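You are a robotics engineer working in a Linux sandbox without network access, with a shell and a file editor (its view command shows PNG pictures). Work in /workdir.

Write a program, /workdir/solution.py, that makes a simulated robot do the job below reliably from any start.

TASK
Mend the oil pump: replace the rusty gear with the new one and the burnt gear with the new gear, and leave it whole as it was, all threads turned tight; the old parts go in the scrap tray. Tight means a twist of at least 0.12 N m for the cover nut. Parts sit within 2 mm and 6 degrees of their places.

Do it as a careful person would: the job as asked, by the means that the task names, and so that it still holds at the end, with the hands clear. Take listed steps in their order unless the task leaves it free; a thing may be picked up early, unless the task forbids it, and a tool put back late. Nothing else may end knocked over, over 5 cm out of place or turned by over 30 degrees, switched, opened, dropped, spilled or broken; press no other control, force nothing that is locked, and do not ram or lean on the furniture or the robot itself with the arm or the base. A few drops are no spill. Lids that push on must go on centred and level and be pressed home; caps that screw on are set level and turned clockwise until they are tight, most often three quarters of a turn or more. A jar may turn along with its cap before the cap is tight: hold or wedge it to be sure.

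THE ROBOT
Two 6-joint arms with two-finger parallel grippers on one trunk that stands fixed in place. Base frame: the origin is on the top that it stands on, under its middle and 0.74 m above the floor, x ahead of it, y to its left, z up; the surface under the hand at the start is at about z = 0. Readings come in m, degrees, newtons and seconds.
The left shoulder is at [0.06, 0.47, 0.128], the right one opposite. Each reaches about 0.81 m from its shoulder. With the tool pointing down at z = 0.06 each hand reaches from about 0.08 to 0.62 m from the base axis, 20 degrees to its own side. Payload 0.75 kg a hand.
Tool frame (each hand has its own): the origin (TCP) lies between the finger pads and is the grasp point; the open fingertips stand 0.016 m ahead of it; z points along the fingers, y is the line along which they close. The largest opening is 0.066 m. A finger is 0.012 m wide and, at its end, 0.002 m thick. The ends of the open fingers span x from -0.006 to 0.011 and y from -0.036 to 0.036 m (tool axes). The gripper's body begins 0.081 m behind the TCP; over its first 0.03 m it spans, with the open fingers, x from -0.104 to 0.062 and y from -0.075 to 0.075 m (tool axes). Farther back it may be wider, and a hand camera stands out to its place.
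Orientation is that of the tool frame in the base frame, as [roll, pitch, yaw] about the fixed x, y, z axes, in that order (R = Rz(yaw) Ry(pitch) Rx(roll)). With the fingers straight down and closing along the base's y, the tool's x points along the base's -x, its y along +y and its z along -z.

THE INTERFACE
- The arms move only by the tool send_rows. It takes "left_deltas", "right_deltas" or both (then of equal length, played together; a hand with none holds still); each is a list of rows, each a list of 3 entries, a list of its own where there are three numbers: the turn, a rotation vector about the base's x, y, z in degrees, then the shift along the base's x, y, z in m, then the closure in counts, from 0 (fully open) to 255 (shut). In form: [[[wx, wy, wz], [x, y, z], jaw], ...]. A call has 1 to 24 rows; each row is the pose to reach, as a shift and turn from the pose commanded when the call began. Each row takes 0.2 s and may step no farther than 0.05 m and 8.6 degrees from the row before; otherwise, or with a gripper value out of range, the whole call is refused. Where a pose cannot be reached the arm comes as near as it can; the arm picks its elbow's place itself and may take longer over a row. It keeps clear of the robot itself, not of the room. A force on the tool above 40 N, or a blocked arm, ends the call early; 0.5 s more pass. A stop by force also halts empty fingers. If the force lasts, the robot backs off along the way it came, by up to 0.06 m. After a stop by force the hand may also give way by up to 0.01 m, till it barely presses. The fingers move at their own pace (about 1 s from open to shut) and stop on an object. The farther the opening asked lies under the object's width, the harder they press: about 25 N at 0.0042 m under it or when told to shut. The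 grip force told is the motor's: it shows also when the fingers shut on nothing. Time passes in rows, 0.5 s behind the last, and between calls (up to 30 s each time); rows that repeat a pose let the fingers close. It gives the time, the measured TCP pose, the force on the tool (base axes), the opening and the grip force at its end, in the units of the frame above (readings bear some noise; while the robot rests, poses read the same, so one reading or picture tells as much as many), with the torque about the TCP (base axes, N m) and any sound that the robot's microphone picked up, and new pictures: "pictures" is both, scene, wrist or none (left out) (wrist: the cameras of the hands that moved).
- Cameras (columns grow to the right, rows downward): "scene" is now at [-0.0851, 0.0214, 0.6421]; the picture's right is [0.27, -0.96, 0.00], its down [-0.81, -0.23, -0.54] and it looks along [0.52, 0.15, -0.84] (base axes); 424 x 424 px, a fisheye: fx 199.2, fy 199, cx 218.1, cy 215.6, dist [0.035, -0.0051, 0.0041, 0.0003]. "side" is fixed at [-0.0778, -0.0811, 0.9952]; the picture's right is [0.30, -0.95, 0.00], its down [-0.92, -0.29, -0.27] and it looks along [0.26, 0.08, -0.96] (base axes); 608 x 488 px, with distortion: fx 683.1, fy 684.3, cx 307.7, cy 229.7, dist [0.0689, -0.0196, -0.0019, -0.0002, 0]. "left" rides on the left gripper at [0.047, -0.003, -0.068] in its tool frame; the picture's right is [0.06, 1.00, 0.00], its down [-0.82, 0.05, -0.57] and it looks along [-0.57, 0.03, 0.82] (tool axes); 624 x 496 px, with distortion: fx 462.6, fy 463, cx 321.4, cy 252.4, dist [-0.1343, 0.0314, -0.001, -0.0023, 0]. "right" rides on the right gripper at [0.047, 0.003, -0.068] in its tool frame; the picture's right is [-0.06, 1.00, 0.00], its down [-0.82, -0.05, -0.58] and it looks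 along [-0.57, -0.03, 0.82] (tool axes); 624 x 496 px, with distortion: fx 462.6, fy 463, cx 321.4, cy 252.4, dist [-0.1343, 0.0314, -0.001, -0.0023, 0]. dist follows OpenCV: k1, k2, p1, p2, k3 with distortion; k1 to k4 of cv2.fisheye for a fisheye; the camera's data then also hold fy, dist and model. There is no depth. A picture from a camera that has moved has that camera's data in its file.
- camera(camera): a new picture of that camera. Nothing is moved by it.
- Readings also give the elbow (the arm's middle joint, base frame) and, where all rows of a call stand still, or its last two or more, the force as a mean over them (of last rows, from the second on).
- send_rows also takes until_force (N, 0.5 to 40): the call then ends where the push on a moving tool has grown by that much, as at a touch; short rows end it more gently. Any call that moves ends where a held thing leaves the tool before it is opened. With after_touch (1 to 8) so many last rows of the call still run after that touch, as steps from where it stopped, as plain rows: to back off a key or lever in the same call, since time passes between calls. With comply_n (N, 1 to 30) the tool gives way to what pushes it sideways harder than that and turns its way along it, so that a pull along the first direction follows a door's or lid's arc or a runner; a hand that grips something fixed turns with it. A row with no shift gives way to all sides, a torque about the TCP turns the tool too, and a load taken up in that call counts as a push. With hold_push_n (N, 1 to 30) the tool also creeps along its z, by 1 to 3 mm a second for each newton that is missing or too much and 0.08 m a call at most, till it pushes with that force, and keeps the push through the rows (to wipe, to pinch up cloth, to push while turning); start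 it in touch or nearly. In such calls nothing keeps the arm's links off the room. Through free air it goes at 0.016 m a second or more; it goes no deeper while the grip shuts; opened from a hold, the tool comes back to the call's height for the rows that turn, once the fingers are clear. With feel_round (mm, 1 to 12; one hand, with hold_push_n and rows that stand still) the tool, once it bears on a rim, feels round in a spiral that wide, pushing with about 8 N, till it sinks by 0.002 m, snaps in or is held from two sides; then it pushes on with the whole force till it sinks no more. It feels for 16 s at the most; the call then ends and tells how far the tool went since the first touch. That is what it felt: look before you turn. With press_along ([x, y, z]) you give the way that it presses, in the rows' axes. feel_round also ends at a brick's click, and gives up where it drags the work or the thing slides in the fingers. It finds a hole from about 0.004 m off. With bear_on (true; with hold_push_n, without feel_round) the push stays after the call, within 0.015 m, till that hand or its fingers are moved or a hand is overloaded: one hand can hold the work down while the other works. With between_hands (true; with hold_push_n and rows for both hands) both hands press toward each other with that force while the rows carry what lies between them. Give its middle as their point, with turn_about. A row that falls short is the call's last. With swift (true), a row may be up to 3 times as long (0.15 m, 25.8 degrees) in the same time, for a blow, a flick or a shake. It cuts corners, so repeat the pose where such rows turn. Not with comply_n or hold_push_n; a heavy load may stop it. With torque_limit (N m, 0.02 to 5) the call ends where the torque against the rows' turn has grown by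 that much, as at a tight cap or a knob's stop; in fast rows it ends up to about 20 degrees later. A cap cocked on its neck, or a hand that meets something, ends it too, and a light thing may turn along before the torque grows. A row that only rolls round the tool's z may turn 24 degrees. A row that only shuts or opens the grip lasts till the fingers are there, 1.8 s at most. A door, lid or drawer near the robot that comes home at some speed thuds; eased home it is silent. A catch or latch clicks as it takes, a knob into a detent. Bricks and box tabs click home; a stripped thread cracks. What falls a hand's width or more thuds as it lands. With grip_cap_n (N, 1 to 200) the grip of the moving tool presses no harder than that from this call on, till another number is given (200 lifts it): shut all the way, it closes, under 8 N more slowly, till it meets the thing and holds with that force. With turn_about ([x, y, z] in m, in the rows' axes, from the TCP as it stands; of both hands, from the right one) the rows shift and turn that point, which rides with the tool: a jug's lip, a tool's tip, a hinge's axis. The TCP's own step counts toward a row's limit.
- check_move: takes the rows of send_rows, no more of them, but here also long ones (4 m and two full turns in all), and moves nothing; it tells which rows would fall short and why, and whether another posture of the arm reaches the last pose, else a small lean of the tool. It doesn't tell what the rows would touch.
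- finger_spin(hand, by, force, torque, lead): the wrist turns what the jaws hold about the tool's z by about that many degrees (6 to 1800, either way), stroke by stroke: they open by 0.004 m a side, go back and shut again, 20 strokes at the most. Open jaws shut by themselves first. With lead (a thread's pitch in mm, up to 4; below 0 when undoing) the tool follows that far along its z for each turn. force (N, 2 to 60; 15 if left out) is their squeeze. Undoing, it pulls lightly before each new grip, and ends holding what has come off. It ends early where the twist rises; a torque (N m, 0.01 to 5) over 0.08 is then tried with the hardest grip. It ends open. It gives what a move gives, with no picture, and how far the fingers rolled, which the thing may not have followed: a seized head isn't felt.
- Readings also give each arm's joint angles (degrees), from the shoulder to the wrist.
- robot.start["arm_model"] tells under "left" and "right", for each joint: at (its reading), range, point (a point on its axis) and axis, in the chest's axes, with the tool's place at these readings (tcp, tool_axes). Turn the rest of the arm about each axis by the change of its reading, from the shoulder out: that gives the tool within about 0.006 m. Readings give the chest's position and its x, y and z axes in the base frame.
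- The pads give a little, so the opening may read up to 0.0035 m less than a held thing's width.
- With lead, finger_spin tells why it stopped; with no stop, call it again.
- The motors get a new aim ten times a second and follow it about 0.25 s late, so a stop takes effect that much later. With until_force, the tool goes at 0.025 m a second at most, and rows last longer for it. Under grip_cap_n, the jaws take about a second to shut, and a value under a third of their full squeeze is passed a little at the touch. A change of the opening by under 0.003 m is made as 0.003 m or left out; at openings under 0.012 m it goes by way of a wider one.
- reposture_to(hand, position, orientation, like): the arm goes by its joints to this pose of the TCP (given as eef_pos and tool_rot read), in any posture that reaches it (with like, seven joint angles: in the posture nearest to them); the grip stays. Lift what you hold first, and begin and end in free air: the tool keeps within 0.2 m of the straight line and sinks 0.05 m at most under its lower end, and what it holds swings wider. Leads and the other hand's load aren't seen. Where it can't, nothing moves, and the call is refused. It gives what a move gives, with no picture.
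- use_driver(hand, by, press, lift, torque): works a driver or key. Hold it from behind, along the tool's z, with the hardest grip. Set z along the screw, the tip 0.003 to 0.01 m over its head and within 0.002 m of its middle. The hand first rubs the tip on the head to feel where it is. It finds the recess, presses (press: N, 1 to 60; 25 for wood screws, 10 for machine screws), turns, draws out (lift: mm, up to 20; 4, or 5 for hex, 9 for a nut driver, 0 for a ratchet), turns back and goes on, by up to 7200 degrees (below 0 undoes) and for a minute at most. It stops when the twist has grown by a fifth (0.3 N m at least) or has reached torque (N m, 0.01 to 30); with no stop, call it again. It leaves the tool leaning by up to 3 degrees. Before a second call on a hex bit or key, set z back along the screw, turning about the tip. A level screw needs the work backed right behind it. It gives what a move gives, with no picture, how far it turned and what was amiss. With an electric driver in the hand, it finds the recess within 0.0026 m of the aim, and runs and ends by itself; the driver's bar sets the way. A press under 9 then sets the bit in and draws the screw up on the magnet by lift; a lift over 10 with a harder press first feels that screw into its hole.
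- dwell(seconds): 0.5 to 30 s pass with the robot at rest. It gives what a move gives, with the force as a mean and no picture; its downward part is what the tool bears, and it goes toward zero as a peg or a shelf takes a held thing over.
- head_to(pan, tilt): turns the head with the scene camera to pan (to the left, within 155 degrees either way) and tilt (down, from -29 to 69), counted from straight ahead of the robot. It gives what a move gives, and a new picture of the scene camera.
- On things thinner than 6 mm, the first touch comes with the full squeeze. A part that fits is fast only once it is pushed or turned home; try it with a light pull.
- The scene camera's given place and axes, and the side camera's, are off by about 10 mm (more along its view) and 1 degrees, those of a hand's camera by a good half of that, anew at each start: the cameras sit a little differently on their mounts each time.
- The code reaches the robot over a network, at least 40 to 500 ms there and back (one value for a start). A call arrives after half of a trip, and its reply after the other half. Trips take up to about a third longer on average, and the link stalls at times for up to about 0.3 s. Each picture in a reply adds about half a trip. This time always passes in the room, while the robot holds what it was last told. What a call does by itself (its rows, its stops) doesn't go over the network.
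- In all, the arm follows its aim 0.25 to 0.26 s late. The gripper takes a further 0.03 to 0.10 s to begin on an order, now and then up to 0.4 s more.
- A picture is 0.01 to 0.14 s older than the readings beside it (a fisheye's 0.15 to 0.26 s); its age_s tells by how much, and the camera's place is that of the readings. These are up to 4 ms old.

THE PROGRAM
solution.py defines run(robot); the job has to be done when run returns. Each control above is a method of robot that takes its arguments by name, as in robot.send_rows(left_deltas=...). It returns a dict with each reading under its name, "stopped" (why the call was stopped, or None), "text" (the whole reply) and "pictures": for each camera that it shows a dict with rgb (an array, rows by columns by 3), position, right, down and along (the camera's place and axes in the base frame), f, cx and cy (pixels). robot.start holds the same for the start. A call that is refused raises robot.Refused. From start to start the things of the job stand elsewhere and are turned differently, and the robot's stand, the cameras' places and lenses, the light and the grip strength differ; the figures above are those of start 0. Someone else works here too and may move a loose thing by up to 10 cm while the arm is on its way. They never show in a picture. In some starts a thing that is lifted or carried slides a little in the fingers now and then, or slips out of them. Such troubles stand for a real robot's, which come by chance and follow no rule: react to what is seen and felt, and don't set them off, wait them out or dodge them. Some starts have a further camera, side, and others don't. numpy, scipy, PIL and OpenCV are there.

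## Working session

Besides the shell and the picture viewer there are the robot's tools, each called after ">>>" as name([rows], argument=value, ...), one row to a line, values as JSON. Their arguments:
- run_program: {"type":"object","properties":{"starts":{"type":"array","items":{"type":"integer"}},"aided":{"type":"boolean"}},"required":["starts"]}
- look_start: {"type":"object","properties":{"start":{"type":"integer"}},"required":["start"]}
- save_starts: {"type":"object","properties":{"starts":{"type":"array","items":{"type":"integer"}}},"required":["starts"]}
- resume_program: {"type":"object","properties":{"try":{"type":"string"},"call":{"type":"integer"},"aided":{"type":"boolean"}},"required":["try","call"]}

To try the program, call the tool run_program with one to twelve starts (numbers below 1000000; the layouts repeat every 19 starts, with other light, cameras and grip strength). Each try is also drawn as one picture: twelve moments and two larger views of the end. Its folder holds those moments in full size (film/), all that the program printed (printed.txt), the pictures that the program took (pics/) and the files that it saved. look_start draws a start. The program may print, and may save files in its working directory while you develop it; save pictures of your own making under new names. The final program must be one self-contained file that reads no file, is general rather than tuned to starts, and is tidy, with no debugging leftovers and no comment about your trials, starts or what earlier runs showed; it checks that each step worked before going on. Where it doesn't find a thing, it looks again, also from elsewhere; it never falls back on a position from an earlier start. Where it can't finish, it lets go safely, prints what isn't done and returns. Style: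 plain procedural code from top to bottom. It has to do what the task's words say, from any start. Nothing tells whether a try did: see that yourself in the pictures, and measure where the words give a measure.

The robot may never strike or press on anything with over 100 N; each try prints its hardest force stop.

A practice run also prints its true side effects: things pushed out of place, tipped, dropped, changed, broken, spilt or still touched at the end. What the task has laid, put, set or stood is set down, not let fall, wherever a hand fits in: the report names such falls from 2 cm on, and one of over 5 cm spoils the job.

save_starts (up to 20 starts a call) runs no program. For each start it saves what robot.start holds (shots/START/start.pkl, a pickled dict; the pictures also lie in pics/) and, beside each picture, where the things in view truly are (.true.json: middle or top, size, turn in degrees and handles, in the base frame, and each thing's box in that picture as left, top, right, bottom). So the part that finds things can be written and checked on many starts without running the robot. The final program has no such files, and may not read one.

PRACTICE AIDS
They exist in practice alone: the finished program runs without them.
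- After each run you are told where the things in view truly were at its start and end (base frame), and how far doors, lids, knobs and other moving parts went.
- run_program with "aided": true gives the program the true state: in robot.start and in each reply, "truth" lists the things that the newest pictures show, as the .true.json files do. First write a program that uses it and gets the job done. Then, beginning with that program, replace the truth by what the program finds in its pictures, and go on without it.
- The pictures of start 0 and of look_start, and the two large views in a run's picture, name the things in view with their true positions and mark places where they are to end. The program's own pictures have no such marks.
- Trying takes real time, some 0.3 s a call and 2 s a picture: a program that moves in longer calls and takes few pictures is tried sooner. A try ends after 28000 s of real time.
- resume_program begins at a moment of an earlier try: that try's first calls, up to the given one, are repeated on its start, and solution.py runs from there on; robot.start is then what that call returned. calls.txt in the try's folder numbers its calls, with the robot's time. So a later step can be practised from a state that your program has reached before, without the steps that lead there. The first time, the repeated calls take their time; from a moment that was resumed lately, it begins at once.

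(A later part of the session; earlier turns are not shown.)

```bash
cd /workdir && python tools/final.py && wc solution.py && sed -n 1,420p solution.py
```

```text
unused top-level: []
flat_pose unused  undefined  shadows {'z'}
finger_shape unused {'eye'} undefined  shadows 
plate_edges unused  undefined  shadows {'z'}
cover_edges unused  undefined  shadows {'z'}
cover_shape unused  undefined  shadows {'z'}
gear_shape unused {'eye'} undefined  shadows 
leaflet_shape unused {'eye'} undefined  shadows 
block unused  undefined  shadows {'z'}
tuck unused  undefined  shadows {'z'}
note_pump_bulk unused  undefined  shadows {'z'}
measure_hold unused  undefined  shadows {'z'}
recover unused  undefined  shadows {'z'}
lines 2030 longest 137
 2030 12548 95502 solution.py
"""Mends the oil pump with the right arm, guided by its hand camera."""
import heapq
import itertools

import cv2
import numpy as np
from scipy.optimize import least_squares
from scipy.sparse.csgraph import dijkstra
from scipy.spatial import ConvexHull
from scipy.spatial.transform import Rotation

MM = 0.001
DEG = np.pi / 180
X, Y, Z = np.eye(3)
DOWN = np.diag([-1.0, 1.0, -1.0])


class Stuck(Exception):
    """A step that could not be done."""


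# ---------------------------------------------------------------- poses

def unit(v):
    return v / np.maximum(np.linalg.norm(v, axis=-1, keepdims=True), 1e-12)


def turn(vector):
    return cv2.Rodrigues(np.asarray(vector, float))[0]


def turn_of(matrix):
    return Rotation.from_matrix(matrix).as_rotvec()


def pose(position=(0, 0, 0), axes=np.eye(3)):
    result = np.eye(4)
    result[:3, :3], result[:3, 3] = axes, position
    return result


def flat_pose(x, y, z=0.0, yaw=0.0):
    return pose((x, y, z), turn(yaw * Z))


def inverse(frame):
    return pose(-frame[:3, :3].T @ frame[:3, 3], frame[:3, :3].T)


def apply(frame, points):
    return np.asarray(points) @ frame[:3, :3].T + frame[:3, 3]


def nudged(frame, change):
    """The frame shifted by change[:3] and turned about its own origin by change[3:]."""
    return pose(frame[:3, 3] + change[:3], turn(change[3:]) @ frame[:3, :3])


def shifted(frame, shift):
    return pose(frame[:3, 3] + shift, frame[:3, :3])


def difference(frame, origin):
    return np.r_[frame[:3, 3] - origin[:3, 3], turn_of(frame[:3, :3] @ origin[:3, :3].T)]


def yaw_of(frame):
    return np.arctan2(frame[1, 0], frame[0, 0])


def tilt_of(frame):
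    return np.arccos(np.clip(frame[2, 2], -1, 1))


def wrap(angle, period=2 * np.pi):
    return (angle + period / 2) % period - period / 2


def hand_pose(position, yaw, lean=0.0):
    """Fingers down; the camera looks toward yaw, and lean swings the fingers that way."""
    return pose(position, turn(yaw * Z) @ turn(-lean * Y) @ DOWN)


def hand_yaw(tool):
    return np.arctan2(-tool[0, 1], tool[1, 1])


def heading(yaw):
    return np.array([np.cos(yaw), np.sin(yaw), 0.0])


# ---------------------------------------------------------------- the arm

JOINTS = [0, 1, 3, 4, 5, 6]
BAND = np.array([0.18, 0.85, 0.45, 0.40, 0.45, 0.28]) * DEG     # how far a joint may trail its aim
DRAG = np.array([0.12, 0.65, 0.30, 0.25, 0.30, 0.18]) * DEG     # how far it trails after a long move
DRAG_AT_ONCE = np.array([0.08, 0.60, 0.10, 0.0, 0.0, 0.05]) * DEG   # and after a very short one
LEAST = np.array([0.04, 0.08, 0.10, 0.15, 0.15, 0.20]) * DEG    # the least correction worth trying
SAG = np.array([0.0, -1.0, -0.45, 0.0, 0.0, 0.0]) * DEG         # command minus reading, at rest
FULL_GAP = 66 * MM
TIP, WRIST = 16 * MM, 204 * MM                                  # ahead of and behind the TCP


def make_arm(robot, hand):
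    start = robot.start
    model, chest = start["arm_model"][hand], np.array(start["chest position"])
    arm = dict(robot=robot, hand=hand, asked=FULL_GAP, rest=SAG, offsets=np.zeros(6), rise=0.0, load=NO_LOAD, adrift=False,
               room=robot_solids(), mat=np.ones(3), pump_sights=[], finger_sights=[],
               zero=np.radians(model["at"])[JOINTS], limits=np.radians(model["range"])[JOINTS],
               points=np.array(model["point"])[JOINTS] + chest, axes=unit(np.array(model["axis"])[JOINTS]),
               tool=pose(model["tcp"] + chest, Rotation.from_matrix(np.transpose(model["tool_axes"])).as_matrix()))
    take_reading(arm, start)
    arm["aim"] = arm["q"] + SAG
    arm["mount"] = arm["told_mount"] = inverse(read_pose(arm)) @ camera_pose(start["pictures"][hand])
    return arm


def camera_pose(picture):
    axes = np.transpose([picture["right"], picture["down"], picture["along"]])
    return pose(picture["position"], Rotation.from_matrix(axes).as_matrix())


def read_pose(arm):
    reply, hand = arm["reply"], arm["hand"]
    return pose(reply[hand + "_eef_pos"], Rotation.from_euler("xyz", reply[hand + "_tool_rot"], True).as_matrix())


def take_reading(arm, reply):
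    arm["reply"] = reply
    arm["q"] = solve(arm, read_pose(arm), np.radians(reply[arm["hand"] + "_joint angles"])[JOINTS])
    arm["gap"] = reply[arm["hand"] + "_finger_gap"]


def chain(arm, q):
    """The tool's pose at these joint angles, and its Jacobian."""
    frame, axes, points = np.eye(4), [], []
    for axis, point, angle in zip(arm["axes"], arm["points"], q - arm["zero"]):
        axes.append(frame[:3, :3] @ axis)
        points.append(apply(frame, point))
        step = turn(axis * angle)
        frame = frame @ pose(point - step @ point, step)
    frame = frame @ arm["tool"]
    return frame, np.vstack([np.cross(axes, frame[:3, 3] - points).T, np.transpose(axes)])


def solve(arm, goal, q):
    for _ in range(60):
        frame, jacobian = chain(arm, q)
        miss = difference(goal, frame)
        if np.abs(miss).max() < 1e-6:
            break
        step = np.linalg.solve(jacobian.T @ jacobian + 1e-6 * np.eye(6), jacobian.T @ miss)
        q = q + step * min(1.0, 0.3 / max(np.abs(step).max(), 1e-9))
    return q


def tool_at(arm, q=None):
    """Where the tool truly is at these joint readings."""
    return shifted(chain(arm, (arm["q"] if q is None else q) + arm["offsets"])[0], arm["rise"] * Z)


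def joints_near(arm, goal, q):
    return solve(arm, shifted(goal, -arm["rise"] * Z), q + arm["offsets"]) - arm["offsets"]


def within_limits(arm, q):
    return (q > arm["limits"][:, 0] + 4 * DEG).all() and (q < arm["limits"][:, 1] - 4 * DEG).all() and q[4] > 18 * DEG


def joints_for(arm, goal):
    """The right arm's joint readings, elbow up and wrist bent, at a pose of the tool; None if it is out of reach."""
    wrist = goal[:3, 3] - WRIST * goal[:3, 2]
    out = wrist - arm["points"][1]
    if not 0.16 < np.linalg.norm(out) < 0.598:
        return None
    bearing = np.arctan2(out[1], out[0])
    q = joints_near(arm, hand_pose(wrist - WRIST * Z, bearing), np.r_[bearing, 20 * DEG, 90 * DEG, 0, 70 * DEG, 0])
    q = np.r_[(q + arm["offsets"])[:3], 0, 0, 0]
    straight, jacobian = chain(arm, q)
    axes = np.c_[jacobian[3:, 3:5], np.cross(jacobian[3:, 3], jacobian[3:, 4])]
    q[3:] = Rotation.from_matrix(axes.T @ goal[:3, :3] @ straight[:3, :3].T @ axes).as_euler("XYX")
    q = joints_near(arm, goal, q - arm["offsets"])
    reached = np.abs(difference(tool_at(arm, q), goal)).max() < 1e-4
    return q if reached and within_limits(arm, q) and abs(q[3]) < 110 * DEG else None


def rows_for(arm, aims, gaps):
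    """The rows that lead from the present aim through these aims and openings."""
    origin, rows, swing = chain(arm, arm["aim"])[0], [], np.zeros(3)
    for aim, gap in zip(aims, gaps):
        change = difference(chain(arm, aim)[0], origin)
        swing = min(change[3:], change[3:] - 2 * np.pi * unit(change[3:]), key=lambda way: np.linalg.norm(way - swing))
        rows.append([np.degrees(swing).tolist(), change[:3].tolist(), round(255 * (1 - gap / FULL_GAP))])
    return {arm["hand"] + "_deltas": rows}


def send(arm, aims, gaps=None, **options):
    """Plays joint aims, each with its opening, with more rows between far ones; False if the arm stopped or fell short."""
    steps = []
    for begin, end, gap in zip([arm["aim"], *aims], aims, gaps or [arm["asked"]] * len(aims)):
        change = difference(chain(arm, end)[0], chain(arm, begin)[0])
        limit = 22 * DEG if np.abs(end - begin)[:5].max() < 1e-9 else 7.5 * DEG
        count = int(max(np.linalg.norm(change[:3]) / 0.044, np.linalg.norm(change[3:]) / limit,
                        np.abs(end - begin).max() / 22 / DEG)) + 1
        steps += [(begin + (end - begin) * (k + 1) / count, min(gap, FULL_GAP)) for k in range(count)]
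    for first in range(0, len(steps), 24):
        batch = steps[first:first + 24]
        take_reading(arm, arm["robot"].send_rows(**rows_for(arm, *zip(*batch)), **options))
        arm["aim"], arm["asked"] = batch[-1]
        if arm["reply"]["stopped"] or "out of reach" in arm["reply"]["text"]:
            arm["aim"], arm["adrift"] = arm["q"] if arm["reply"]["stopped"] else idle(arm), True
            return False
    return True


def restate(arm, frame):
    """In free air, gives the robot a whole pose close by as its aim: rows only give changes, and a stop moves their origin."""
    take_reading(arm, arm["robot"].reposture_to(
        hand=arm["hand"], position=frame[:3, 3].tolist(), like=arm["reply"][arm["hand"] + "_joint angles"],
        orientation=Rotation.from_matrix(frame[:3, :3]).as_euler("xyz", True).tolist()))
    arm["aim"], arm["adrift"], arm["rest"] = solve(arm, frame, arm["q"]), False, SAG


def move(arm, aims):
    """Plays aims in free air, and learns from the lag where the middle of each joint's dead band lies."""
    before = arm["q"]
    if not send(arm, aims):
        raise Stuck(arm["reply"]["stopped"] or "the arm fell short of a pose")
    lag, moved = arm["aim"] - arm["q"], arm["q"] - before
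    rest = np.where(np.abs(moved) > 1.5 * DEG, 0.5 * (arm["rest"] + lag - np.sign(moved) * DRAG), arm["rest"])
    arm["rest"] = np.clip(np.clip(rest, lag - BAND, lag + BAND), SAG - 1.6 * DEG, SAG + 1.6 * DEG)


def idle(arm):
    """The aims in the middle of the joints' dead bands, at which the hand neither pushes nor creeps."""
    return arm["q"] + arm["rest"]


def slack(arm):
    return arm["aim"] - idle(arm)


def relax(arm):
    send(arm, [idle(arm)])


def aim_for(arm, q):
    """The aim that takes the joints from where they are to q, across their dead bands."""
    miss = q - arm["q"]
    drag = np.sign(miss) * np.minimum(DRAG, DRAG_AT_ONCE + 0.25 * np.abs(miss))
    aim = q + arm["rest"] + drag
    aim = np.where((arm["aim"] - aim) * miss > 0, np.where(np.abs(slack(arm)) < 1.01 * BAND, arm["aim"] + miss, aim), aim)
    return np.where(np.abs(miss) > LEAST, aim, idle(arm))


def line(arm, begin, end):
    """Joint steps that take the TCP along a straight line."""
    start, goal = tool_at(arm, begin)[:3, 3], tool_at(arm, end)[:3, 3]
    count = int(max(np.linalg.norm(goal - start) / 0.03, np.abs(end - begin).max() / (6.5 * DEG))) + 1
    steps = []
    for share in np.arange(1, count + 1) / count:
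        q = begin + share * (end - begin)
        on_line = joints_near(arm, pose(start + share * (goal - start), tool_at(arm, q)[:3, :3]), q)
        steps.append(on_line if np.abs(on_line - q).max() < 0.8 else q)
    return steps


def follow(arm, end):
    lag = aim_for(arm, end) - end
    move(arm, [q + lag for q in line(arm, arm["q"], end)])


def glide(arm, goal):
    """Moves the tool on a straight line through free air, to a pose not far off."""
    end = joints_near(arm, goal, arm["q"])
    if np.abs(difference(tool_at(arm, end), goal)).max() > 1e-3:
        raise Stuck("a place is out of reach")
    follow(arm, end)


def miss_at(arm, goal, point):
    """How far a point of the tool's frame is from where it would be at the goal."""
    return apply(goal, point) - apply(tool_at(arm), point)


def settle(arm, goal, within=1.5 * MM, tries=6):
    """Brings the tool onto a pose close by in a few corrections of all joints."""
    q = joints_near(arm, goal, arm["q"])
    for _ in range(tries):
        if np.linalg.norm(miss_at(arm, goal, TIP * Z)) < within and np.abs(q - arm["q"]).max() < 0.3 * DEG + within / 0.3:
            break
        move(arm, [aim_for(arm, q)])


def go(arm, goal, within=1.5 * MM):
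    glide(arm, goal)
    settle(arm, goal, within)


def pinpoint(arm, goal, point, within=0.45 * MM):
    """Trims the place of a point of the tool with the waist, the shoulder and the wrist.

    The wrist cannot make small steps, so it swings away and comes back from the same side each time."""
    trimmed, wrist = [0, 1, 4], None
    for attempt in range(30):
        miss = miss_at(arm, goal, point)
        if np.hypot(*miss[:2]) < within * (1 + attempt / 30) and abs(miss[2]) < 1 * MM:
            relax(arm)
            miss = miss_at(arm, goal, point)
            if np.hypot(*miss[:2]) < within * (1.3 + attempt / 30):
                return
        frame, jacobian = chain(arm, arm["q"] + arm["offsets"])
        levers = (jacobian[:3] + np.cross(jacobian[3:].T, frame[:3, :3] @ point).T)[:, trimmed]
        need = np.linalg.solve(levers, miss)
        worth = np.abs(need) * np.linalg.norm(levers, axis=0) > [0.55 * within, 0.8 * MM, 0.7 * within]
        aim = arm["aim"].copy()
        for joint, change in zip(trimmed[:2], need * worth):
            way = np.sign(change)
            aim[joint] += 0.8 * change + way * max(DRAG_AT_ONCE[joint] - way * slack(arm)[joint], 0)
        if worth[2]:
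            wrist = arm["q"][4] + need[2] + arm["rest"][4] + DRAG[4] if wrist is None else wrist + 0.6 * need[2]
            aim[4] = wrist
        move(arm, [aim - 1.1 * DEG * np.eye(6)[4]] * (2 * int(worth[2])) + [aim])
    relax(arm)


def sink(arm, depth):
    """Lowers the tool with the shoulder alone, which leaves the other joints where they were trimmed."""
    angle = -depth / chain(arm, arm["q"] + arm["offsets"])[1][2, 1]
    change = np.eye(6)[1] * (angle + np.sign(angle) * DRAG[1] - slack(arm)[1])
    send(arm, [arm["aim"] + 0.5 * change, arm["aim"] + change])


def dive(arm, goal, height, point):
    """Brings a point of the tool exactly onto its place at the goal: trimmed at this height, then lowered."""
    q = joints_near(arm, goal, arm["q"])
    q[1] += height / chain(arm, q + arm["offsets"])[1][2, 1]
    above = tool_at(arm, q)
    go(arm, shifted(above, 8 * MM * Z))
    settle(arm, above)
    pinpoint(arm, above, point)
    sink(arm, -miss_at(arm, goal, point)[2])


def lower(arm, goal, force=8):
    """Lowers the tool onto a pose in short steps until it bears on something; gives how far above the pose that was."""
    height = -miss_at(arm, goal, np.zeros(3))[2]
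    for aimed in np.arange(height - 3 * MM, -24 * MM, -3 * MM):
        free = send(arm, [aim_for(arm, joints_near(arm, shifted(goal, aimed * Z), arm["q"]))])
        height = -miss_at(arm, goal, np.zeros(3))[2]
        if not free or push(arm) > force:
            break
    relax(arm)
    return height


def lift(arm, guided, height):
    """Raises the tool straight up by a height, the guided part of it in short steps."""
    start = tool_at(arm)
    for rise in np.arange(4 * MM, guided, 4 * MM):
        move(arm, [aim_for(arm, joints_near(arm, shifted(start, rise * Z), arm["q"]))])
        if rise - (tool_at(arm)[2, 3] - start[2, 3]) > 14 * MM:
            relax(arm)
            raise Stuck("something holds the part down")
    glide(arm, shifted(start, height * Z))


def rolled(aim, angle):
    """An aim with the hand turned about its own axis, counter-clockwise as seen from behind it."""
    return aim - np.eye(6)[5] * angle


def push(arm):
    """The force with which the tool presses down, the joints' friction included."""
    return arm["reply"][arm["hand"] + "_ft_force"][2]


def twist(arm):
    """The torque against a clockwise turn of the hand about its own axis."""
    return -read_pose(arm)[:3, 2] @ arm["reply"][arm["hand"] + "_moment"]


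def set_gap(arm, gap):
    """Lets the arm relax, then opens or shuts the fingers."""
    send(arm, [idle(arm)] * 4, [arm["asked"]] * 2 + [gap] * 2)


# ---------------------------------------------------------------- pictures

def project(view, points):
    """Pixels of points of the world."""
    local = apply(inverse(view["pose"]), points)
    k = view["dist"]
    if view["model"] == "fisheye":
        off = np.maximum(np.hypot(local[..., 0], local[..., 1]), 1e-9)
        angle = np.arctan2(off, local[..., 2])
        scale = angle * np.polyval([k[3], k[2], k[1], k[0], 1], angle ** 2) / off
        u, v = local[..., 0] * scale, local[..., 1] * scale
    else:
        depth = np.maximum(local[..., 2], 0.7 * np.hypot(local[..., 0], local[..., 1]) + 1e-6)
        x, y = local[..., 0] / depth, local[..., 1] / depth
        r = x * x + y * y
        scale = 1 + r * (k[0] + r * (k[1] + r * k[4]))
        u = x * scale + 2 * k[2] * x * y + k[3] * (r + 2 * x * x)
        v = y * scale + k[2] * (r + 2 * y * y) + 2 * k[3] * x * y
    return np.stack([view["f"] * u + view["cx"], view["fy"] * v + view["cy"]], -1)


def rays(view, pixels):
    matrix = np.array([[view["f"], 0, view["cx"]], [0, view["fy"], view["cy"]], [0, 0, 1.0]])
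    undistort = cv2.fisheye.undistortPoints if view["model"] == "fisheye" else cv2.undistortPoints
    flat = undistort(np.array(pixels, float).reshape(-1, 1, 2), matrix, np.array(view["dist"], float)).reshape(-1, 2)
    return np.c_[flat, np.ones(len(flat))] @ view["pose"][:3, :3].T


def on_level(view, pixels, height):
    """The points at this height that these pixels show."""
    ways, eye = rays(view, pixels), view["pose"][:3, 3]
    return eye + ways * ((height - eye[2]) / np.minimum(ways[:, 2:], -0.05))
```

```bash
cd /workdir && sed -n 420,900p solution.py
```

```text
def sample(image, pixels):
    pixels = np.asarray(pixels, np.float32)
    return cv2.remap(image, pixels[..., 0], pixels[..., 1], cv2.INTER_LINEAR, borderMode=cv2.BORDER_REPLICATE)


def make_view(picture, frame, mat=(1, 1, 1)):
    """A picture with its camera's pose and its layers; mat is the colour that the layer "warm" takes as neutral."""
    smooth = cv2.GaussianBlur(picture["rgb"].astype(np.float32), (0, 0), 0.7)
    red, green, blue = cv2.split(smooth)
    layers = dict(red=red, blue=blue, grey=(red + green + blue) / 3, white=smooth.min(2),
                  warm=red / np.float32(mat[0]) - blue / np.float32(mat[2]))
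    return dict(picture, pose=frame, smooth=smooth, mat=np.float32(mat), layers=layers, hidden=np.zeros(red.shape, np.uint8))


def look(arm):
    """A picture of the hand camera, with its true pose and with the fingers masked."""
    send(arm, [arm["aim"]], pictures="wrist")
    return place_view(arm, dict(arm["reply"]["pictures"][arm["hand"]], q=arm["q"], gap=arm["gap"]))


def place_view(arm, picture):
    tool = tool_at(arm, picture["q"])
    view = dict(make_view(picture, tool @ arm["mount"], arm["mat"]), tool=tool)
    for side in (-1, 1):
        tip, heel, inner, outer = finger_corners(view["gap"], side)
        bend = tip + 1.3 * (outer - tip)
        corners = project(view, apply(view["tool"], [bend, tip, heel, inner]))
        edge = corners[0, 0] + 700 * side
        low = corners[2] + 3 * (corners[3] - corners[2])
        outline = np.vstack([[edge, corners[0, 1] - 45], corners[:3], low, [edge, low[1]]]).astype(np.int32)
        cv2.fillPoly(view["hidden"], [outline], 1)
        cv2.polylines(view["hidden"], [outline], True, 1, 12)
    return view


def cover_up(view, mask, points, margin=4):
    """Adds the outline of a convex thing to a mask."""
    hull = cv2.convexHull(project(view, points).astype(np.int32))
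    cv2.fillConvexPoly(mask, hull, 1)
    if margin:
        cv2.polylines(mask, [hull], True, 1, 2 * margin)
    return mask


def in_sight(view, points, mask):
    pixels = project(view, points)
    seen = ((pixels > 4) & (pixels < np.array(mask.shape[::-1]) - 5)).all(1)
    column, row = pixels[seen].round().astype(int).T
    seen[seen] = mask[row, column] == 0
    return seen


# ---------------------------------------------------------------- fitting shapes to the edges in pictures
# A shape is a function of the eye's place in the thing's frame. It gives groups of edge points, each with its
# direction (the thing lies to the left), the layer that shows it, the sign of the step in that layer from
# outside to inside (0 for either) and the convex solids that may hide it.

def ring(centre, radius, height, count=24, phase=0.0):
    angles = phase + np.arange(count) * 2 * np.pi / count
    return np.c_[centre[0] + radius * np.cos(angles), centre[1] + radius * np.sin(angles), np.full(count, height)]


def box(centre, half_x, half_y, height):
    return np.array([[centre[0] + a * half_x, centre[1] + b * half_y, height]
                     for a, b in ((1, 1), (-1, 1), (-1, -1), (1, -1))])


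def post(centre, radius, low, high):
    return np.vstack([ring(centre, radius, low, 12), ring(centre, radius, high, 12)])


def along(corners, spacing, closed=True):
    """Points and directions along the sides of a polygon."""
    points, ways = [], []
    for a, b in zip(corners if closed else corners[:-1], np.roll(corners, -1, 0)):
        count = max(1, int(np.linalg.norm(b - a) / spacing))
        points.append(a + (0.05 + 0.9 * (np.arange(count)[:, None] + 0.5) / count) * (b - a))
        ways.append(np.tile(unit(b - a), (count, 1)))
    return np.vstack(points), np.vstack(ways)


def around(centre, radius, height, count=24):
    return ring(centre, radius, height, count), ring((0, 0), 1, 0, count, np.pi / 2)


def facing(edge, eye, sign, least=0.0):
    """The part of a level edge whose wall faces the eye (sign 1) or is turned from it (sign -1)."""
    points, ways = edge
    keep = sign * (np.cross(ways, Z) * unit(eye - points)).sum(1) > least
    return points[keep], ways[keep]


def edges(edge, layer, sign, behind=()):
    return dict(points=edge[0], ways=edge[1], layer=layer, sign=sign, behind=behind)


def edge_profiles(view, shape, frame, span):
    """For each visible edge point: the point, its pixel, its normal and the contrast across it at each offset."""
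    offsets = np.arange(-span - 1, span + 1.01, 0.5)
    found, masks = [], {}
    for group in shape(apply(inverse(frame), view["pose"][:3, 3])):
        if id(group["behind"]) not in masks:
            mask = view["hidden"].copy()
            for corners in group["behind"]:
                cover_up(view, mask, apply(frame, corners))
            masks[id(group["behind"])] = mask
        seen = in_sight(view, apply(frame, group["points"]), masks[id(group["behind"])])
        if not seen.any():
            continue
        points = group["points"][seen]
        pixels = project(view, apply(frame, points))
        ways = unit(project(view, apply(frame, points + 1e-4 * group["ways"][seen])) - pixels)
        normals = np.c_[-ways[:, 1], ways[:, 0]]
        spots = pixels[:, None] + offsets[None, :, None] * normals[:, None]
        values = sum(sample(view["layers"][group["layer"]], spots + k * ways[:, None]) for k in (-1.5, 0, 1.5)) / 3
        light = sample(view["layers"]["grey"], spots).mean(1, keepdims=True) + 15
        steps = (values[:, :-4] - values[:, 4:]) / light
        found.append((points, pixels, normals, steps * group["sign"] if group["sign"] else np.abs(steps)))
    if not found:
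        return np.zeros((0, 3)), np.zeros((0, 2)), np.zeros((0, 2)), np.zeros((0, len(offsets) - 4))
    return [np.concatenate(part) for part in zip(*found)]


def edge_matches(view, shape, frame, span):
    """Edge points, the pixels where the picture shows them, their normals, and how many were looked for."""
    points, pixels, normals, steps = edge_profiles(view, shape, frame, span)
    offsets = np.arange(-span, span + 0.01, 0.5)[1:-1]
    middle = steps[:, 1:-1]
    crests = (middle >= steps[:, :-2]) & (middle > steps[:, 2:]) & (middle > 0.04)
    scores = np.where(crests, np.abs(middle) ** 0.7 * np.exp(-0.8 * (offsets / span) ** 2), 0)
    keep = np.flatnonzero(scores.max(1, initial=0) > 0)
    best = scores[keep].argmax(1)
    a, b, c = (steps[keep, best + k] for k in range(3))
    shift = offsets[best] + 0.25 * (a - c) / np.minimum(a - 2 * b + c, -1e-6)
    return points[keep], pixels[keep] + shift[:, None] * normals[keep], normals[keep], len(points)


def slide(view, shape, frame, span):
    """The shift across the line of sight, of up to span pixels, that best lays the shape on the picture."""
    points, _, normals, steps = edge_profiles(view, shape, frame, span)
    if len(points) < 8:
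        return np.zeros(3)
    steps = cv2.dilate(np.clip(steps, 0, 0.25).astype(np.float32), np.ones((1, 7)))
    steps = cv2.blur(steps, (5, 1))
    grid = np.mgrid[-span:span + 1, -span:span + 1].reshape(2, -1).T
    grid = grid[np.hypot(*grid.T) <= span]
    columns = np.clip((2 * (grid @ normals.T + span)).round().astype(int), 0, steps.shape[1] - 1)
    best = grid[steps[np.arange(len(points)), columns].sum(1).argmax()]
    depth = apply(inverse(view["pose"]) @ frame, points)[:, 2].mean()
    return view["pose"][:3, :2] @ best * depth / view["f"]


def fit(views, shape, guess, spread, spans=(8, 5, 3, 3), start=None, glow=1e-3):
    """The pose of a thing from its edges. spread: how far off the guess may be, in the thing's own axes;
    glow: by how many pixels the picture may show its outline grown or shrunk.

    Gives the pose, the share and number of edge points that it explains, and the fit's information matrix."""
    frame, grown = guess if start is None else start, 0.0
    spread = np.maximum(np.r_[spread, glow], 1e-6)
    share, count, information = 0.0, 0, np.zeros((7, 7))
    for span in spans:
        matches = [edge_matches(view, shape, frame, span) for view in views]
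        if sum(len(found[0]) for found in matches) < 6:
            return dict(pose=frame, share=0.0, count=0, information=np.zeros((6, 6)))

        def misses(trial):
            return grown + np.concatenate([((project(view, apply(trial, points)) - pixels) * normals).sum(1)
                                           for view, (points, pixels, normals, _) in zip(views, matches)])

        for _ in range(4):
            miss = misses(frame)
            slopes = np.transpose([misses(frame @ nudged(np.eye(4), 1e-6 * d)) - miss for d in np.eye(6)]) / 1e-6
            slopes = np.c_[slopes, np.ones(len(miss))]
            weights = 1 / (1 + (miss / max(span / 4, 1.0)) ** 2) ** 2
            information = slopes.T @ (slopes * weights[:, None])
            strayed = np.r_[difference(inverse(guess) @ frame, np.eye(4)), grown]
            step = np.linalg.solve(information + np.diag(spread ** -2), slopes.T @ (weights * miss) + strayed / spread ** 2)
            frame, grown = frame @ nudged(np.eye(4), -step[:6]), grown - step[6]
        count = int((np.abs(misses(frame)) < 1.2).sum())
        share = count / sum(found[3] for found in matches)
    return dict(pose=frame, share=share, count=count, information=information[:6, :6], grown=grown)


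# ---------------------------------------------------------------- the shapes of the things
# The pump's frame stands on the bench under the middle of its plate, with x toward the single stud.

STUDS = np.array([[-30, 47], [-30, -47], [42, 0]]) * MM
PLATE_TOP = 9.6 * MM
COVER_FOOT, COVER_TOP, BOSS_TOP = 48 * MM, 56 * MM, 73 * MM
NUT_HEIGHT, NUT_CORNER, NUT_FLANGE, NUT_BORE = 13 * MM, 8.03 * MM, 8.7 * MM, 4.27 * MM
COVER_HOLE, STUD_TOP = 4.8 * MM, 65 * MM
GEAR_UNDER, GEAR_FACE, GEAR_TOP, GEAR_TIP, SHAFT, TOOTH = 12 * MM, 32 * MM, 52 * MM, 21 * MM, 6 * MM, 36 * DEG
GEAR_FOOT, GEAR_APART = 16 * MM, 36.4 * MM
BOLTS = [((57.9, 72.9), -39), ((57.9, -72.9), -1), ((-57.9, 72.9), 1), ((-57.9, -72.9), -19)]
HALF_OUTLINE = np.array([[49.6, 7.1], [20.6, 38.4], [11.2, 44.6], [-27.6, 57.1], [-37.4, 54.4], [-40.8, 47]]) * MM
OUTLINE = np.c_[np.vstack([HALF_OUTLINE, HALF_OUTLINE[::-1] * [1, -1]]), np.zeros(12)]
PORTS = np.vstack([box((-46 * MM, 0), 8 * MM, 12 * MM, z) for z in (15 * MM, 40 * MM)])
LEAFLET_FACE = np.array([[0, 210, 0], [0, -210, 0], [124, -210, 265], [124, 210, 265]]) * MM
LEAFLET = np.vstack([LEAFLET_FACE, LEAFLET_FACE[:2] + 193 * MM * X])


def finger_corners(gap, side):
    """In the tool's frame: both corners of a fingertip, a point on its inner edge and one on its outer edge."""
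    corners = np.array([[8.8, 0.0, 16.17], [-1.42, -0.14, 15.83], [-18.16, 4.6, -30], [13.6, 13.35, -10]]) * MM
    return (corners + gap / 2 * Y) * [1, side, 1]


def finger_shape(gap):
    groups = []
    for side in (-1, 1):
        tip, heel, inner, outer = finger_corners(gap, side)
        points, ways = along(np.array([outer, tip, heel, inner]), 1.5 * MM, closed=False)
        groups.append(edges((points, side * ways), "grey", -1))
    return lambda eye: groups


def plate_edges(eye):
    behind = [np.vstack([1.04 * OUTLINE + z * Z for z in (PLATE_TOP, COVER_TOP)]), PORTS,
              np.vstack([post(stud, NUT_FLANGE, COVER_TOP, BOSS_TOP) for stud in STUDS])]
    groups = [edges(facing(along(box((0, 0), 69.57 * MM, 84.57 * MM, PLATE_TOP), 5 * MM), eye, -1), "blue", -1, behind),
              edges(along(box((-61.96 * MM, 0), 5.68 * MM, 30.16 * MM, PLATE_TOP), 3 * MM), "red", 1, behind)]
    for centre, phase in BOLTS:
        head = ring(np.array(centre) * MM, 7.13 * MM, 14.83 * MM, 6, phase * DEG)
        groups.append(edges(along(head, 2.3 * MM), "red", 1, behind))
    return groups


def cover_edges(eye):
    behind = [post(stud, NUT_FLANGE, COVER_TOP, COVER_TOP + NUT_HEIGHT) for stud in STUDS]
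    behind.append(np.vstack([box((0, 0), 12 * MM, 30 * MM, z) for z in (COVER_TOP, BOSS_TOP)]))
    return [edges(facing(along(OUTLINE + COVER_TOP * Z, 3.5 * MM), eye, -1, 0.1), "red", 1, behind)]


def closed_pump_shape(eye):
    bores = [edges(around(stud, NUT_BORE, COVER_TOP + NUT_HEIGHT, 16), "grey", -1) for stud in STUDS]
    return plate_edges(eye) + cover_edges(eye) + bores


def cover_shape(eye):
    """The cover alone, with its frame in the middle of its underside."""
    top = (COVER_TOP - COVER_FOOT) * Z
    behind = [np.vstack([box((0, 0), 12 * MM, 30 * MM, z - COVER_FOOT) for z in (COVER_TOP, BOSS_TOP)])]
    holes = [edges(around(stud, COVER_HOLE, top[2], 20), "red", -1, behind) for stud in STUDS]
    return holes + [edges(facing(along(OUTLINE + top, 2.5 * MM), eye, -1, 0.1), "red", 1, behind)]


def nut_shape(eye):
    """A nut, with its frame under its flange and x toward a corner."""
    corners = ring((0, 0), NUT_CORNER, NUT_HEIGHT, 6)
    return [edges(around((0, 0), NUT_BORE, NUT_HEIGHT, 24), "warm", -1),
            edges(facing(along(corners, 1 * MM), eye, -1, 0.03), "warm", 1),
            edges(facing(along(corners, 1 * MM), eye, 1, 0.03), "red", 0),
            edges(facing(around((0, 0), NUT_FLANGE, 0, 48), eye, 1, 0.1), "warm", 1)]


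def gear_outline(height):
    flank = np.array([[13.35, -2.1], [16.2, -2.6], [18.3, -2.35], [21.1, -0.95]]) * MM
    tooth = np.c_[np.vstack([flank, flank[::-1] * [1, -1]]), np.full(8, height)]
    return np.vstack([tooth @ turn(k * TOOTH * Z).T for k in range(10)])


def gear_shape(eye):
    """A gear, with its frame under the short end of its shaft and x along a tooth."""
    return [edges(along(gear_outline(GEAR_FACE), 1.3 * MM), "red", 0, [post((0, 0), SHAFT - 0.5 * MM, GEAR_FACE, GEAR_TOP)]),
            edges(around((0, 0), SHAFT - 1.15 * MM, GEAR_TOP, 20), "grey", 0)]


def leaflet_shape(eye):
    """The leaflet, with its frame in the middle of its front foot and x toward its back."""
    return [edges(along(LEAFLET_FACE, 12 * MM), "white", 1)]


# ---------------------------------------------------------------- keeping clear of things
# The arm is a set of balls (x, y, z, radius); the room is a dict of convex solids.
# The robot's own guard keeps the arm's foot out of the guard balls, which ride on the commanded pose.

HAND_BALLS = np.array([[-2, -43, -105, 32], [-2, 0, -105, 34], [-2, 43, -105, 32], [-81, 0, -115, 32], [-48, 0, -118, 18],
                       [50, 0, -80, 14], [-5, 0, -160, 32], [0, 0, -204, 32]]) * MM
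FINGER_BALLS = np.array([[1, 1, 13, 3], [6.5, 1, 13, 3], [-2, 5, 2, 5], [7, 5, 2, 5], [1, 7, -10, 11], [0, 12, -25, 16],
                         [0, 19, -45, 22], [2, 20, -65, 24]]) * MM
SHOULDER = np.array([0.06, -0.47, 0.0])
GUARD_BALLS = np.array([[-2.5, 33, -11, 134], [-2.5, -33, -11, 134], [27, 53, -38, 117], [27, -53, -38, 117]]) * MM
NO_LOAD = np.zeros((0, 4))
ROOMY, HOVER, MOST_LEAN = 10 * MM, 40 * MM, 45 * DEG


def solid(points, margin):
    return dict(points=points, planes=np.unique(ConvexHull(points).equations.round(5), axis=0), margin=margin)


def outside(thing, points):
    """How far points lie outside a solid, at the least."""
    return (points @ thing["planes"][:, :3].T + thing["planes"][:, 3]).max(-1)


def robot_solids():
    return {"pole foot": solid(post((0, 0), 54 * MM, 0, 60 * MM), 6 * MM),
            "pole collar": solid(post((0, 0), 35 * MM, 0, 100 * MM), 6 * MM),
            "pole": solid(np.vstack([ring((-0.005, 0), 20 * MM, 0.08, 12), ring((-0.06, 0), 30 * MM, 0.55, 12)]), 10 * MM),
            "base plate": solid(post(SHOULDER, 107 * MM, 0, 12 * MM), 3 * MM),
            "base": solid(post(SHOULDER, 67 * MM, 0, 78 * MM), 5 * MM),
            "shoulder": solid(post(SHOULDER, 52 * MM, 0, 190 * MM), 8 * MM),
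            "left base": solid(post(SHOULDER * [1, -1, 1], 107 * MM, 0, 190 * MM), 5 * MM)}


def clearances(arm, q, gap, load, ignore=()):
    """How much room the arm and a load have at these joint readings: above the bench and beyond each solid's margin."""
    tool, changes = tool_at(arm, q), q + arm["offsets"] - arm["zero"]
    fingers = FINGER_BALLS + [0, gap / 2, 0, 0]
    hand = np.vstack([fingers, fingers * [1, -1, 1, 1], HAND_BALLS, load])
    upper_arm = turn(arm["axes"][0] * changes[0]) @ turn(arm["axes"][1] * changes[1]) @ (arm["points"][2] - arm["points"][1])
    forearm = np.linspace(arm["points"][1] + upper_arm, apply(tool, -WRIST * Z), 7)
    centres, radii = np.r_[apply(tool, hand[:, :3]), forearm], np.r_[hand[:, 3], np.full(7, 32 * MM)]
    guards = apply(chain(arm, q + SAG)[0], GUARD_BALLS[:, :3]) - SHOULDER - 19 * MM * Z
    found = [(centres[:, 2] - radii).min(), 0.4 * (np.linalg.norm(guards, axis=1) - GUARD_BALLS[:, 3]).min()]
    found += [(outside(thing, centres) - radii).min() - thing["margin"] for name, thing in arm["room"].items() if name not in ignore]
    return np.array(found)


def clearance(arm, q):
    return clearances(arm, q, arm["gap"], arm["load"]).min()


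def room_at(arm, goal):
    """The clearance at a pose of the tool; far below zero where that is out of reach."""
    q = joints_for(arm, goal)
    return -1.0 if q is None else clearance(arm, q)


def crowding(arm, goal, gap, ignore):
    """A cost of a pose and of the way down to it, which grows with near things, an awkward wrist and a straight elbow."""
    cost = 0.0
    for height in (0, HOVER / 2, HOVER):
        q = joints_for(arm, shifted(goal, height * Z))
        room = -np.ones(1) if q is None else clearances(arm, q, gap, NO_LOAD, ignore)
        if room.min() < 0:
            return np.inf
        cost += np.square(np.maximum(1 - room / (25 * MM), 0)).sum()
        cost += 0.1 * q[3] ** 2 + 0.02 * q[5] ** 2 + max(40 * DEG - q[4], 0) + 8 * max(46 * DEG - q[2], 0)
    return cost


def ranked(arm, options, gap, ignore):
    """Of pairs of a pose and its cost, the poses that have room, in the order of cost and crowding together."""
    queue = sorted((cost, index, False) for index, (_, cost) in enumerate(options))
    while queue and queue[0][0] < np.inf:
        cost, index, complete = heapq.heappop(queue)
        if complete:
            yield options[index][0]
        else:
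            heapq.heappush(queue, (cost + crowding(arm, options[index][0], gap, ignore), index, True))


def polar_pose(bearing, reach, height, swivel=0.0, lean=0.0):
    return hand_pose(SHOULDER + reach * heading(bearing * DEG) + height * Z, (bearing + swivel) * DEG, lean * DEG)


def route(arm, goal):
    """The joint readings at the corners of a free way to the goal; None if there is none."""
    begin, end, start = arm["q"], joints_for(arm, goal), tool_at(arm)
    if end is None:
        return None
    need = min(ROOMY, clearance(arm, begin) - 1 * MM, clearance(arm, end) - 1 * MM)

    def free(a, b):
        return all(within_limits(arm, q) and clearance(arm, q) >= need for q in line(arm, a, b))

    if free(begin, end):
        return [end]
    stops = [polar_pose(bearing, reach, height) for bearing in (0, 30, 55, 80) for reach in (0.2, 0.32) for height in (0.16, 0.24)]
    for here, there in ((start, goal), (goal, start)):
        for height in (0.03, 0.07, 0.13):
            place = here[:3, 3] + height * Z
            stops += [pose(place, here[:3, :3]), pose(place, there[:3, :3]), hand_pose(place, hand_yaw(here))]
    corners = [q for q in (joints_for(arm, stop) for stop in stops) if q is not None and clearance(arm, q) >= need]
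    corners = np.array([begin, end, *corners])
    costs = np.linalg.norm((corners[:, None] - corners[None]) * [1, 1, 1, 0.5, 0.5, 0.25], axis=2) + 0.15
    checked = set()
    while True:
        before = dijkstra(costs, indices=1, return_predecessors=True)[1]
        if before[0] < 0:
            return None
        way = [0]
        while way[-1] != 1:
            way.append(before[way[-1]])
        for a, b in zip(way, way[1:]):
            if (a, b) not in checked and not free(corners[a], corners[b]):
                costs[a, b] = costs[b, a] = np.inf
                break
            checked.add((a, b))
        else:
            return list(corners[way[1:]])


def permitted(arm, corners):
    """Whether the robot's own guard lets the arm pass along these corners."""
    way = np.vstack([line(arm, a, b) for a, b in zip([arm["q"], *corners], corners)])
    way = way[np.unique(np.linspace(0, len(way) - 1, 24).round().astype(int))]
    text = arm["robot"].check_move(**rows_for(arm, way + arm["rest"], [arm["asked"]] * len(way)))["text"]
    return "robot's body" not in text


def try_travel(arm, goal, beyond=None):
    """Moves the tool to a pose round all that is in the way; False, and no move, if it can't get there or on to beyond."""
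    corners = route(arm, goal) if room_at(arm, goal) >= 0 else None
    if corners is None or not permitted(arm, corners if beyond is None else [*corners, joints_near(arm, beyond, corners[-1])]):
        return False
    for q in corners:
        follow(arm, q)
    if arm["adrift"]:
        restate(arm, chain(arm, arm["aim"])[0])
    return True


def travel(arm, goal):
    if not try_travel(arm, goal):
        raise Stuck("there is no free way for the arm")


def approach(arm, options, gap, height, ignore=()):
    """Takes the tool to a height above the best of these poses that it can get to; gives that pose, or None."""
    for goal in itertools.islice(ranked(arm, options, gap, ignore), 20):
        if try_travel(arm, shifted(goal, height * Z), shifted(goal, 3 * MM * unit(SHOULDER - goal[:3, 3]))):
            return goal
    return None


# ---------------------------------------------------------------- calibration against the pump and the fingers

def brass_spots(view):
    """Middles and areas of the brass patches in a picture."""
    red, green, blue = cv2.split(cv2.GaussianBlur(view["smooth"], (0, 0), 0.7) + 5)
    mask = ((blue < 0.6 * red) & (green > 0.52 * red) & (blue < 0.78 * green) & (red > 45)).astype(np.uint8)
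    mask = cv2.morphologyEx(mask, cv2.MORPH_CLOSE, np.ones((5, 5)))
    spots = []
    for contour in cv2.findContours(mask, cv2.RETR_EXTERNAL, cv2.CHAIN_APPROX_NONE)[0]:
        moments = cv2.moments(cv2.convexHull(contour))
        if moments["m00"] > 60:
            spots.append([moments["m10"] / moments["m00"], moments["m01"] / moments["m00"], moments["m00"]])
    return np.reshape(spots, (-1, 3))


def spot_pump(view):
    """The pump's pose from the triangle of its nuts, confirmed by its edges; None if it is not in the picture."""
    spots = brass_spots(view)
    places = on_level(view, spots[:, :2], 0.064) if len(spots) else []
    nuts = np.c_[STUDS, np.full(3, 0.064)]
    best = None
    for trio in itertools.permutations(range(len(spots)), 3):
        a, b, c = places[list(trio)]
        sides = np.linalg.norm([a - b, a - c, b - c], axis=1) / [0.094, 0.086, 0.086]
        if np.abs(sides - 1).max() > 0.25 or np.cross(b - a, c - a)[2] < 0:
            continue
        yaw = np.arctan2(*(a - b)[1::-1]) - np.pi / 2
        guess = flat_pose(*((a + b + c) / 3 + 0.006 * heading(yaw))[:2], 0, yaw)
        change = least_squares(lambda d: np.r_[(project(view, apply(nudged(guess, d), nuts)) - spots[list(trio), :2]).ravel(),
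                                               d[2] / 0.02, d[3:5] / 0.08], np.zeros(6)).x
        found = fit([view], closed_pump_shape, nudged(guess, change), [0.02] * 3 + [0.1] * 3, (16, 12, 8, 5, 3, 3))
        if found["share"] > 0.7 and found["count"] > 100 and (best is None or found["count"] > best["count"]):
            best = found
    return best


def measure_fingers(arm, views):
    """Notes the tool's pose before the camera, from the fingers' edges in the mean of pictures with one opening."""
    bare = make_view(dict(views[0], rgb=np.mean([view["rgb"] for view in views], 0)), np.eye(4))
    shape, guess = finger_shape(views[0]["gap"]), inverse(arm["mount"])
    best, contrast = None, 0.0
    for depth in np.arange(-15, 16, 3) * MM:
        start = shifted(guess, depth * Z)
        start = shifted(start, slide(bare, shape, start, 70))
        found = fit([bare], shape, guess, [0.01] * 3 + [0.012] * 3, (10, 6, 3, 3), start)
        steps = edge_profiles(bare, shape, found["pose"], 1)[3]
        if found["share"] > 0.85 and steps.max(1).mean() > contrast:
            best, contrast = found, steps.max(1).mean()
    if best is not None:
        arm["finger_sights"].append(best)
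    return best is not None
```

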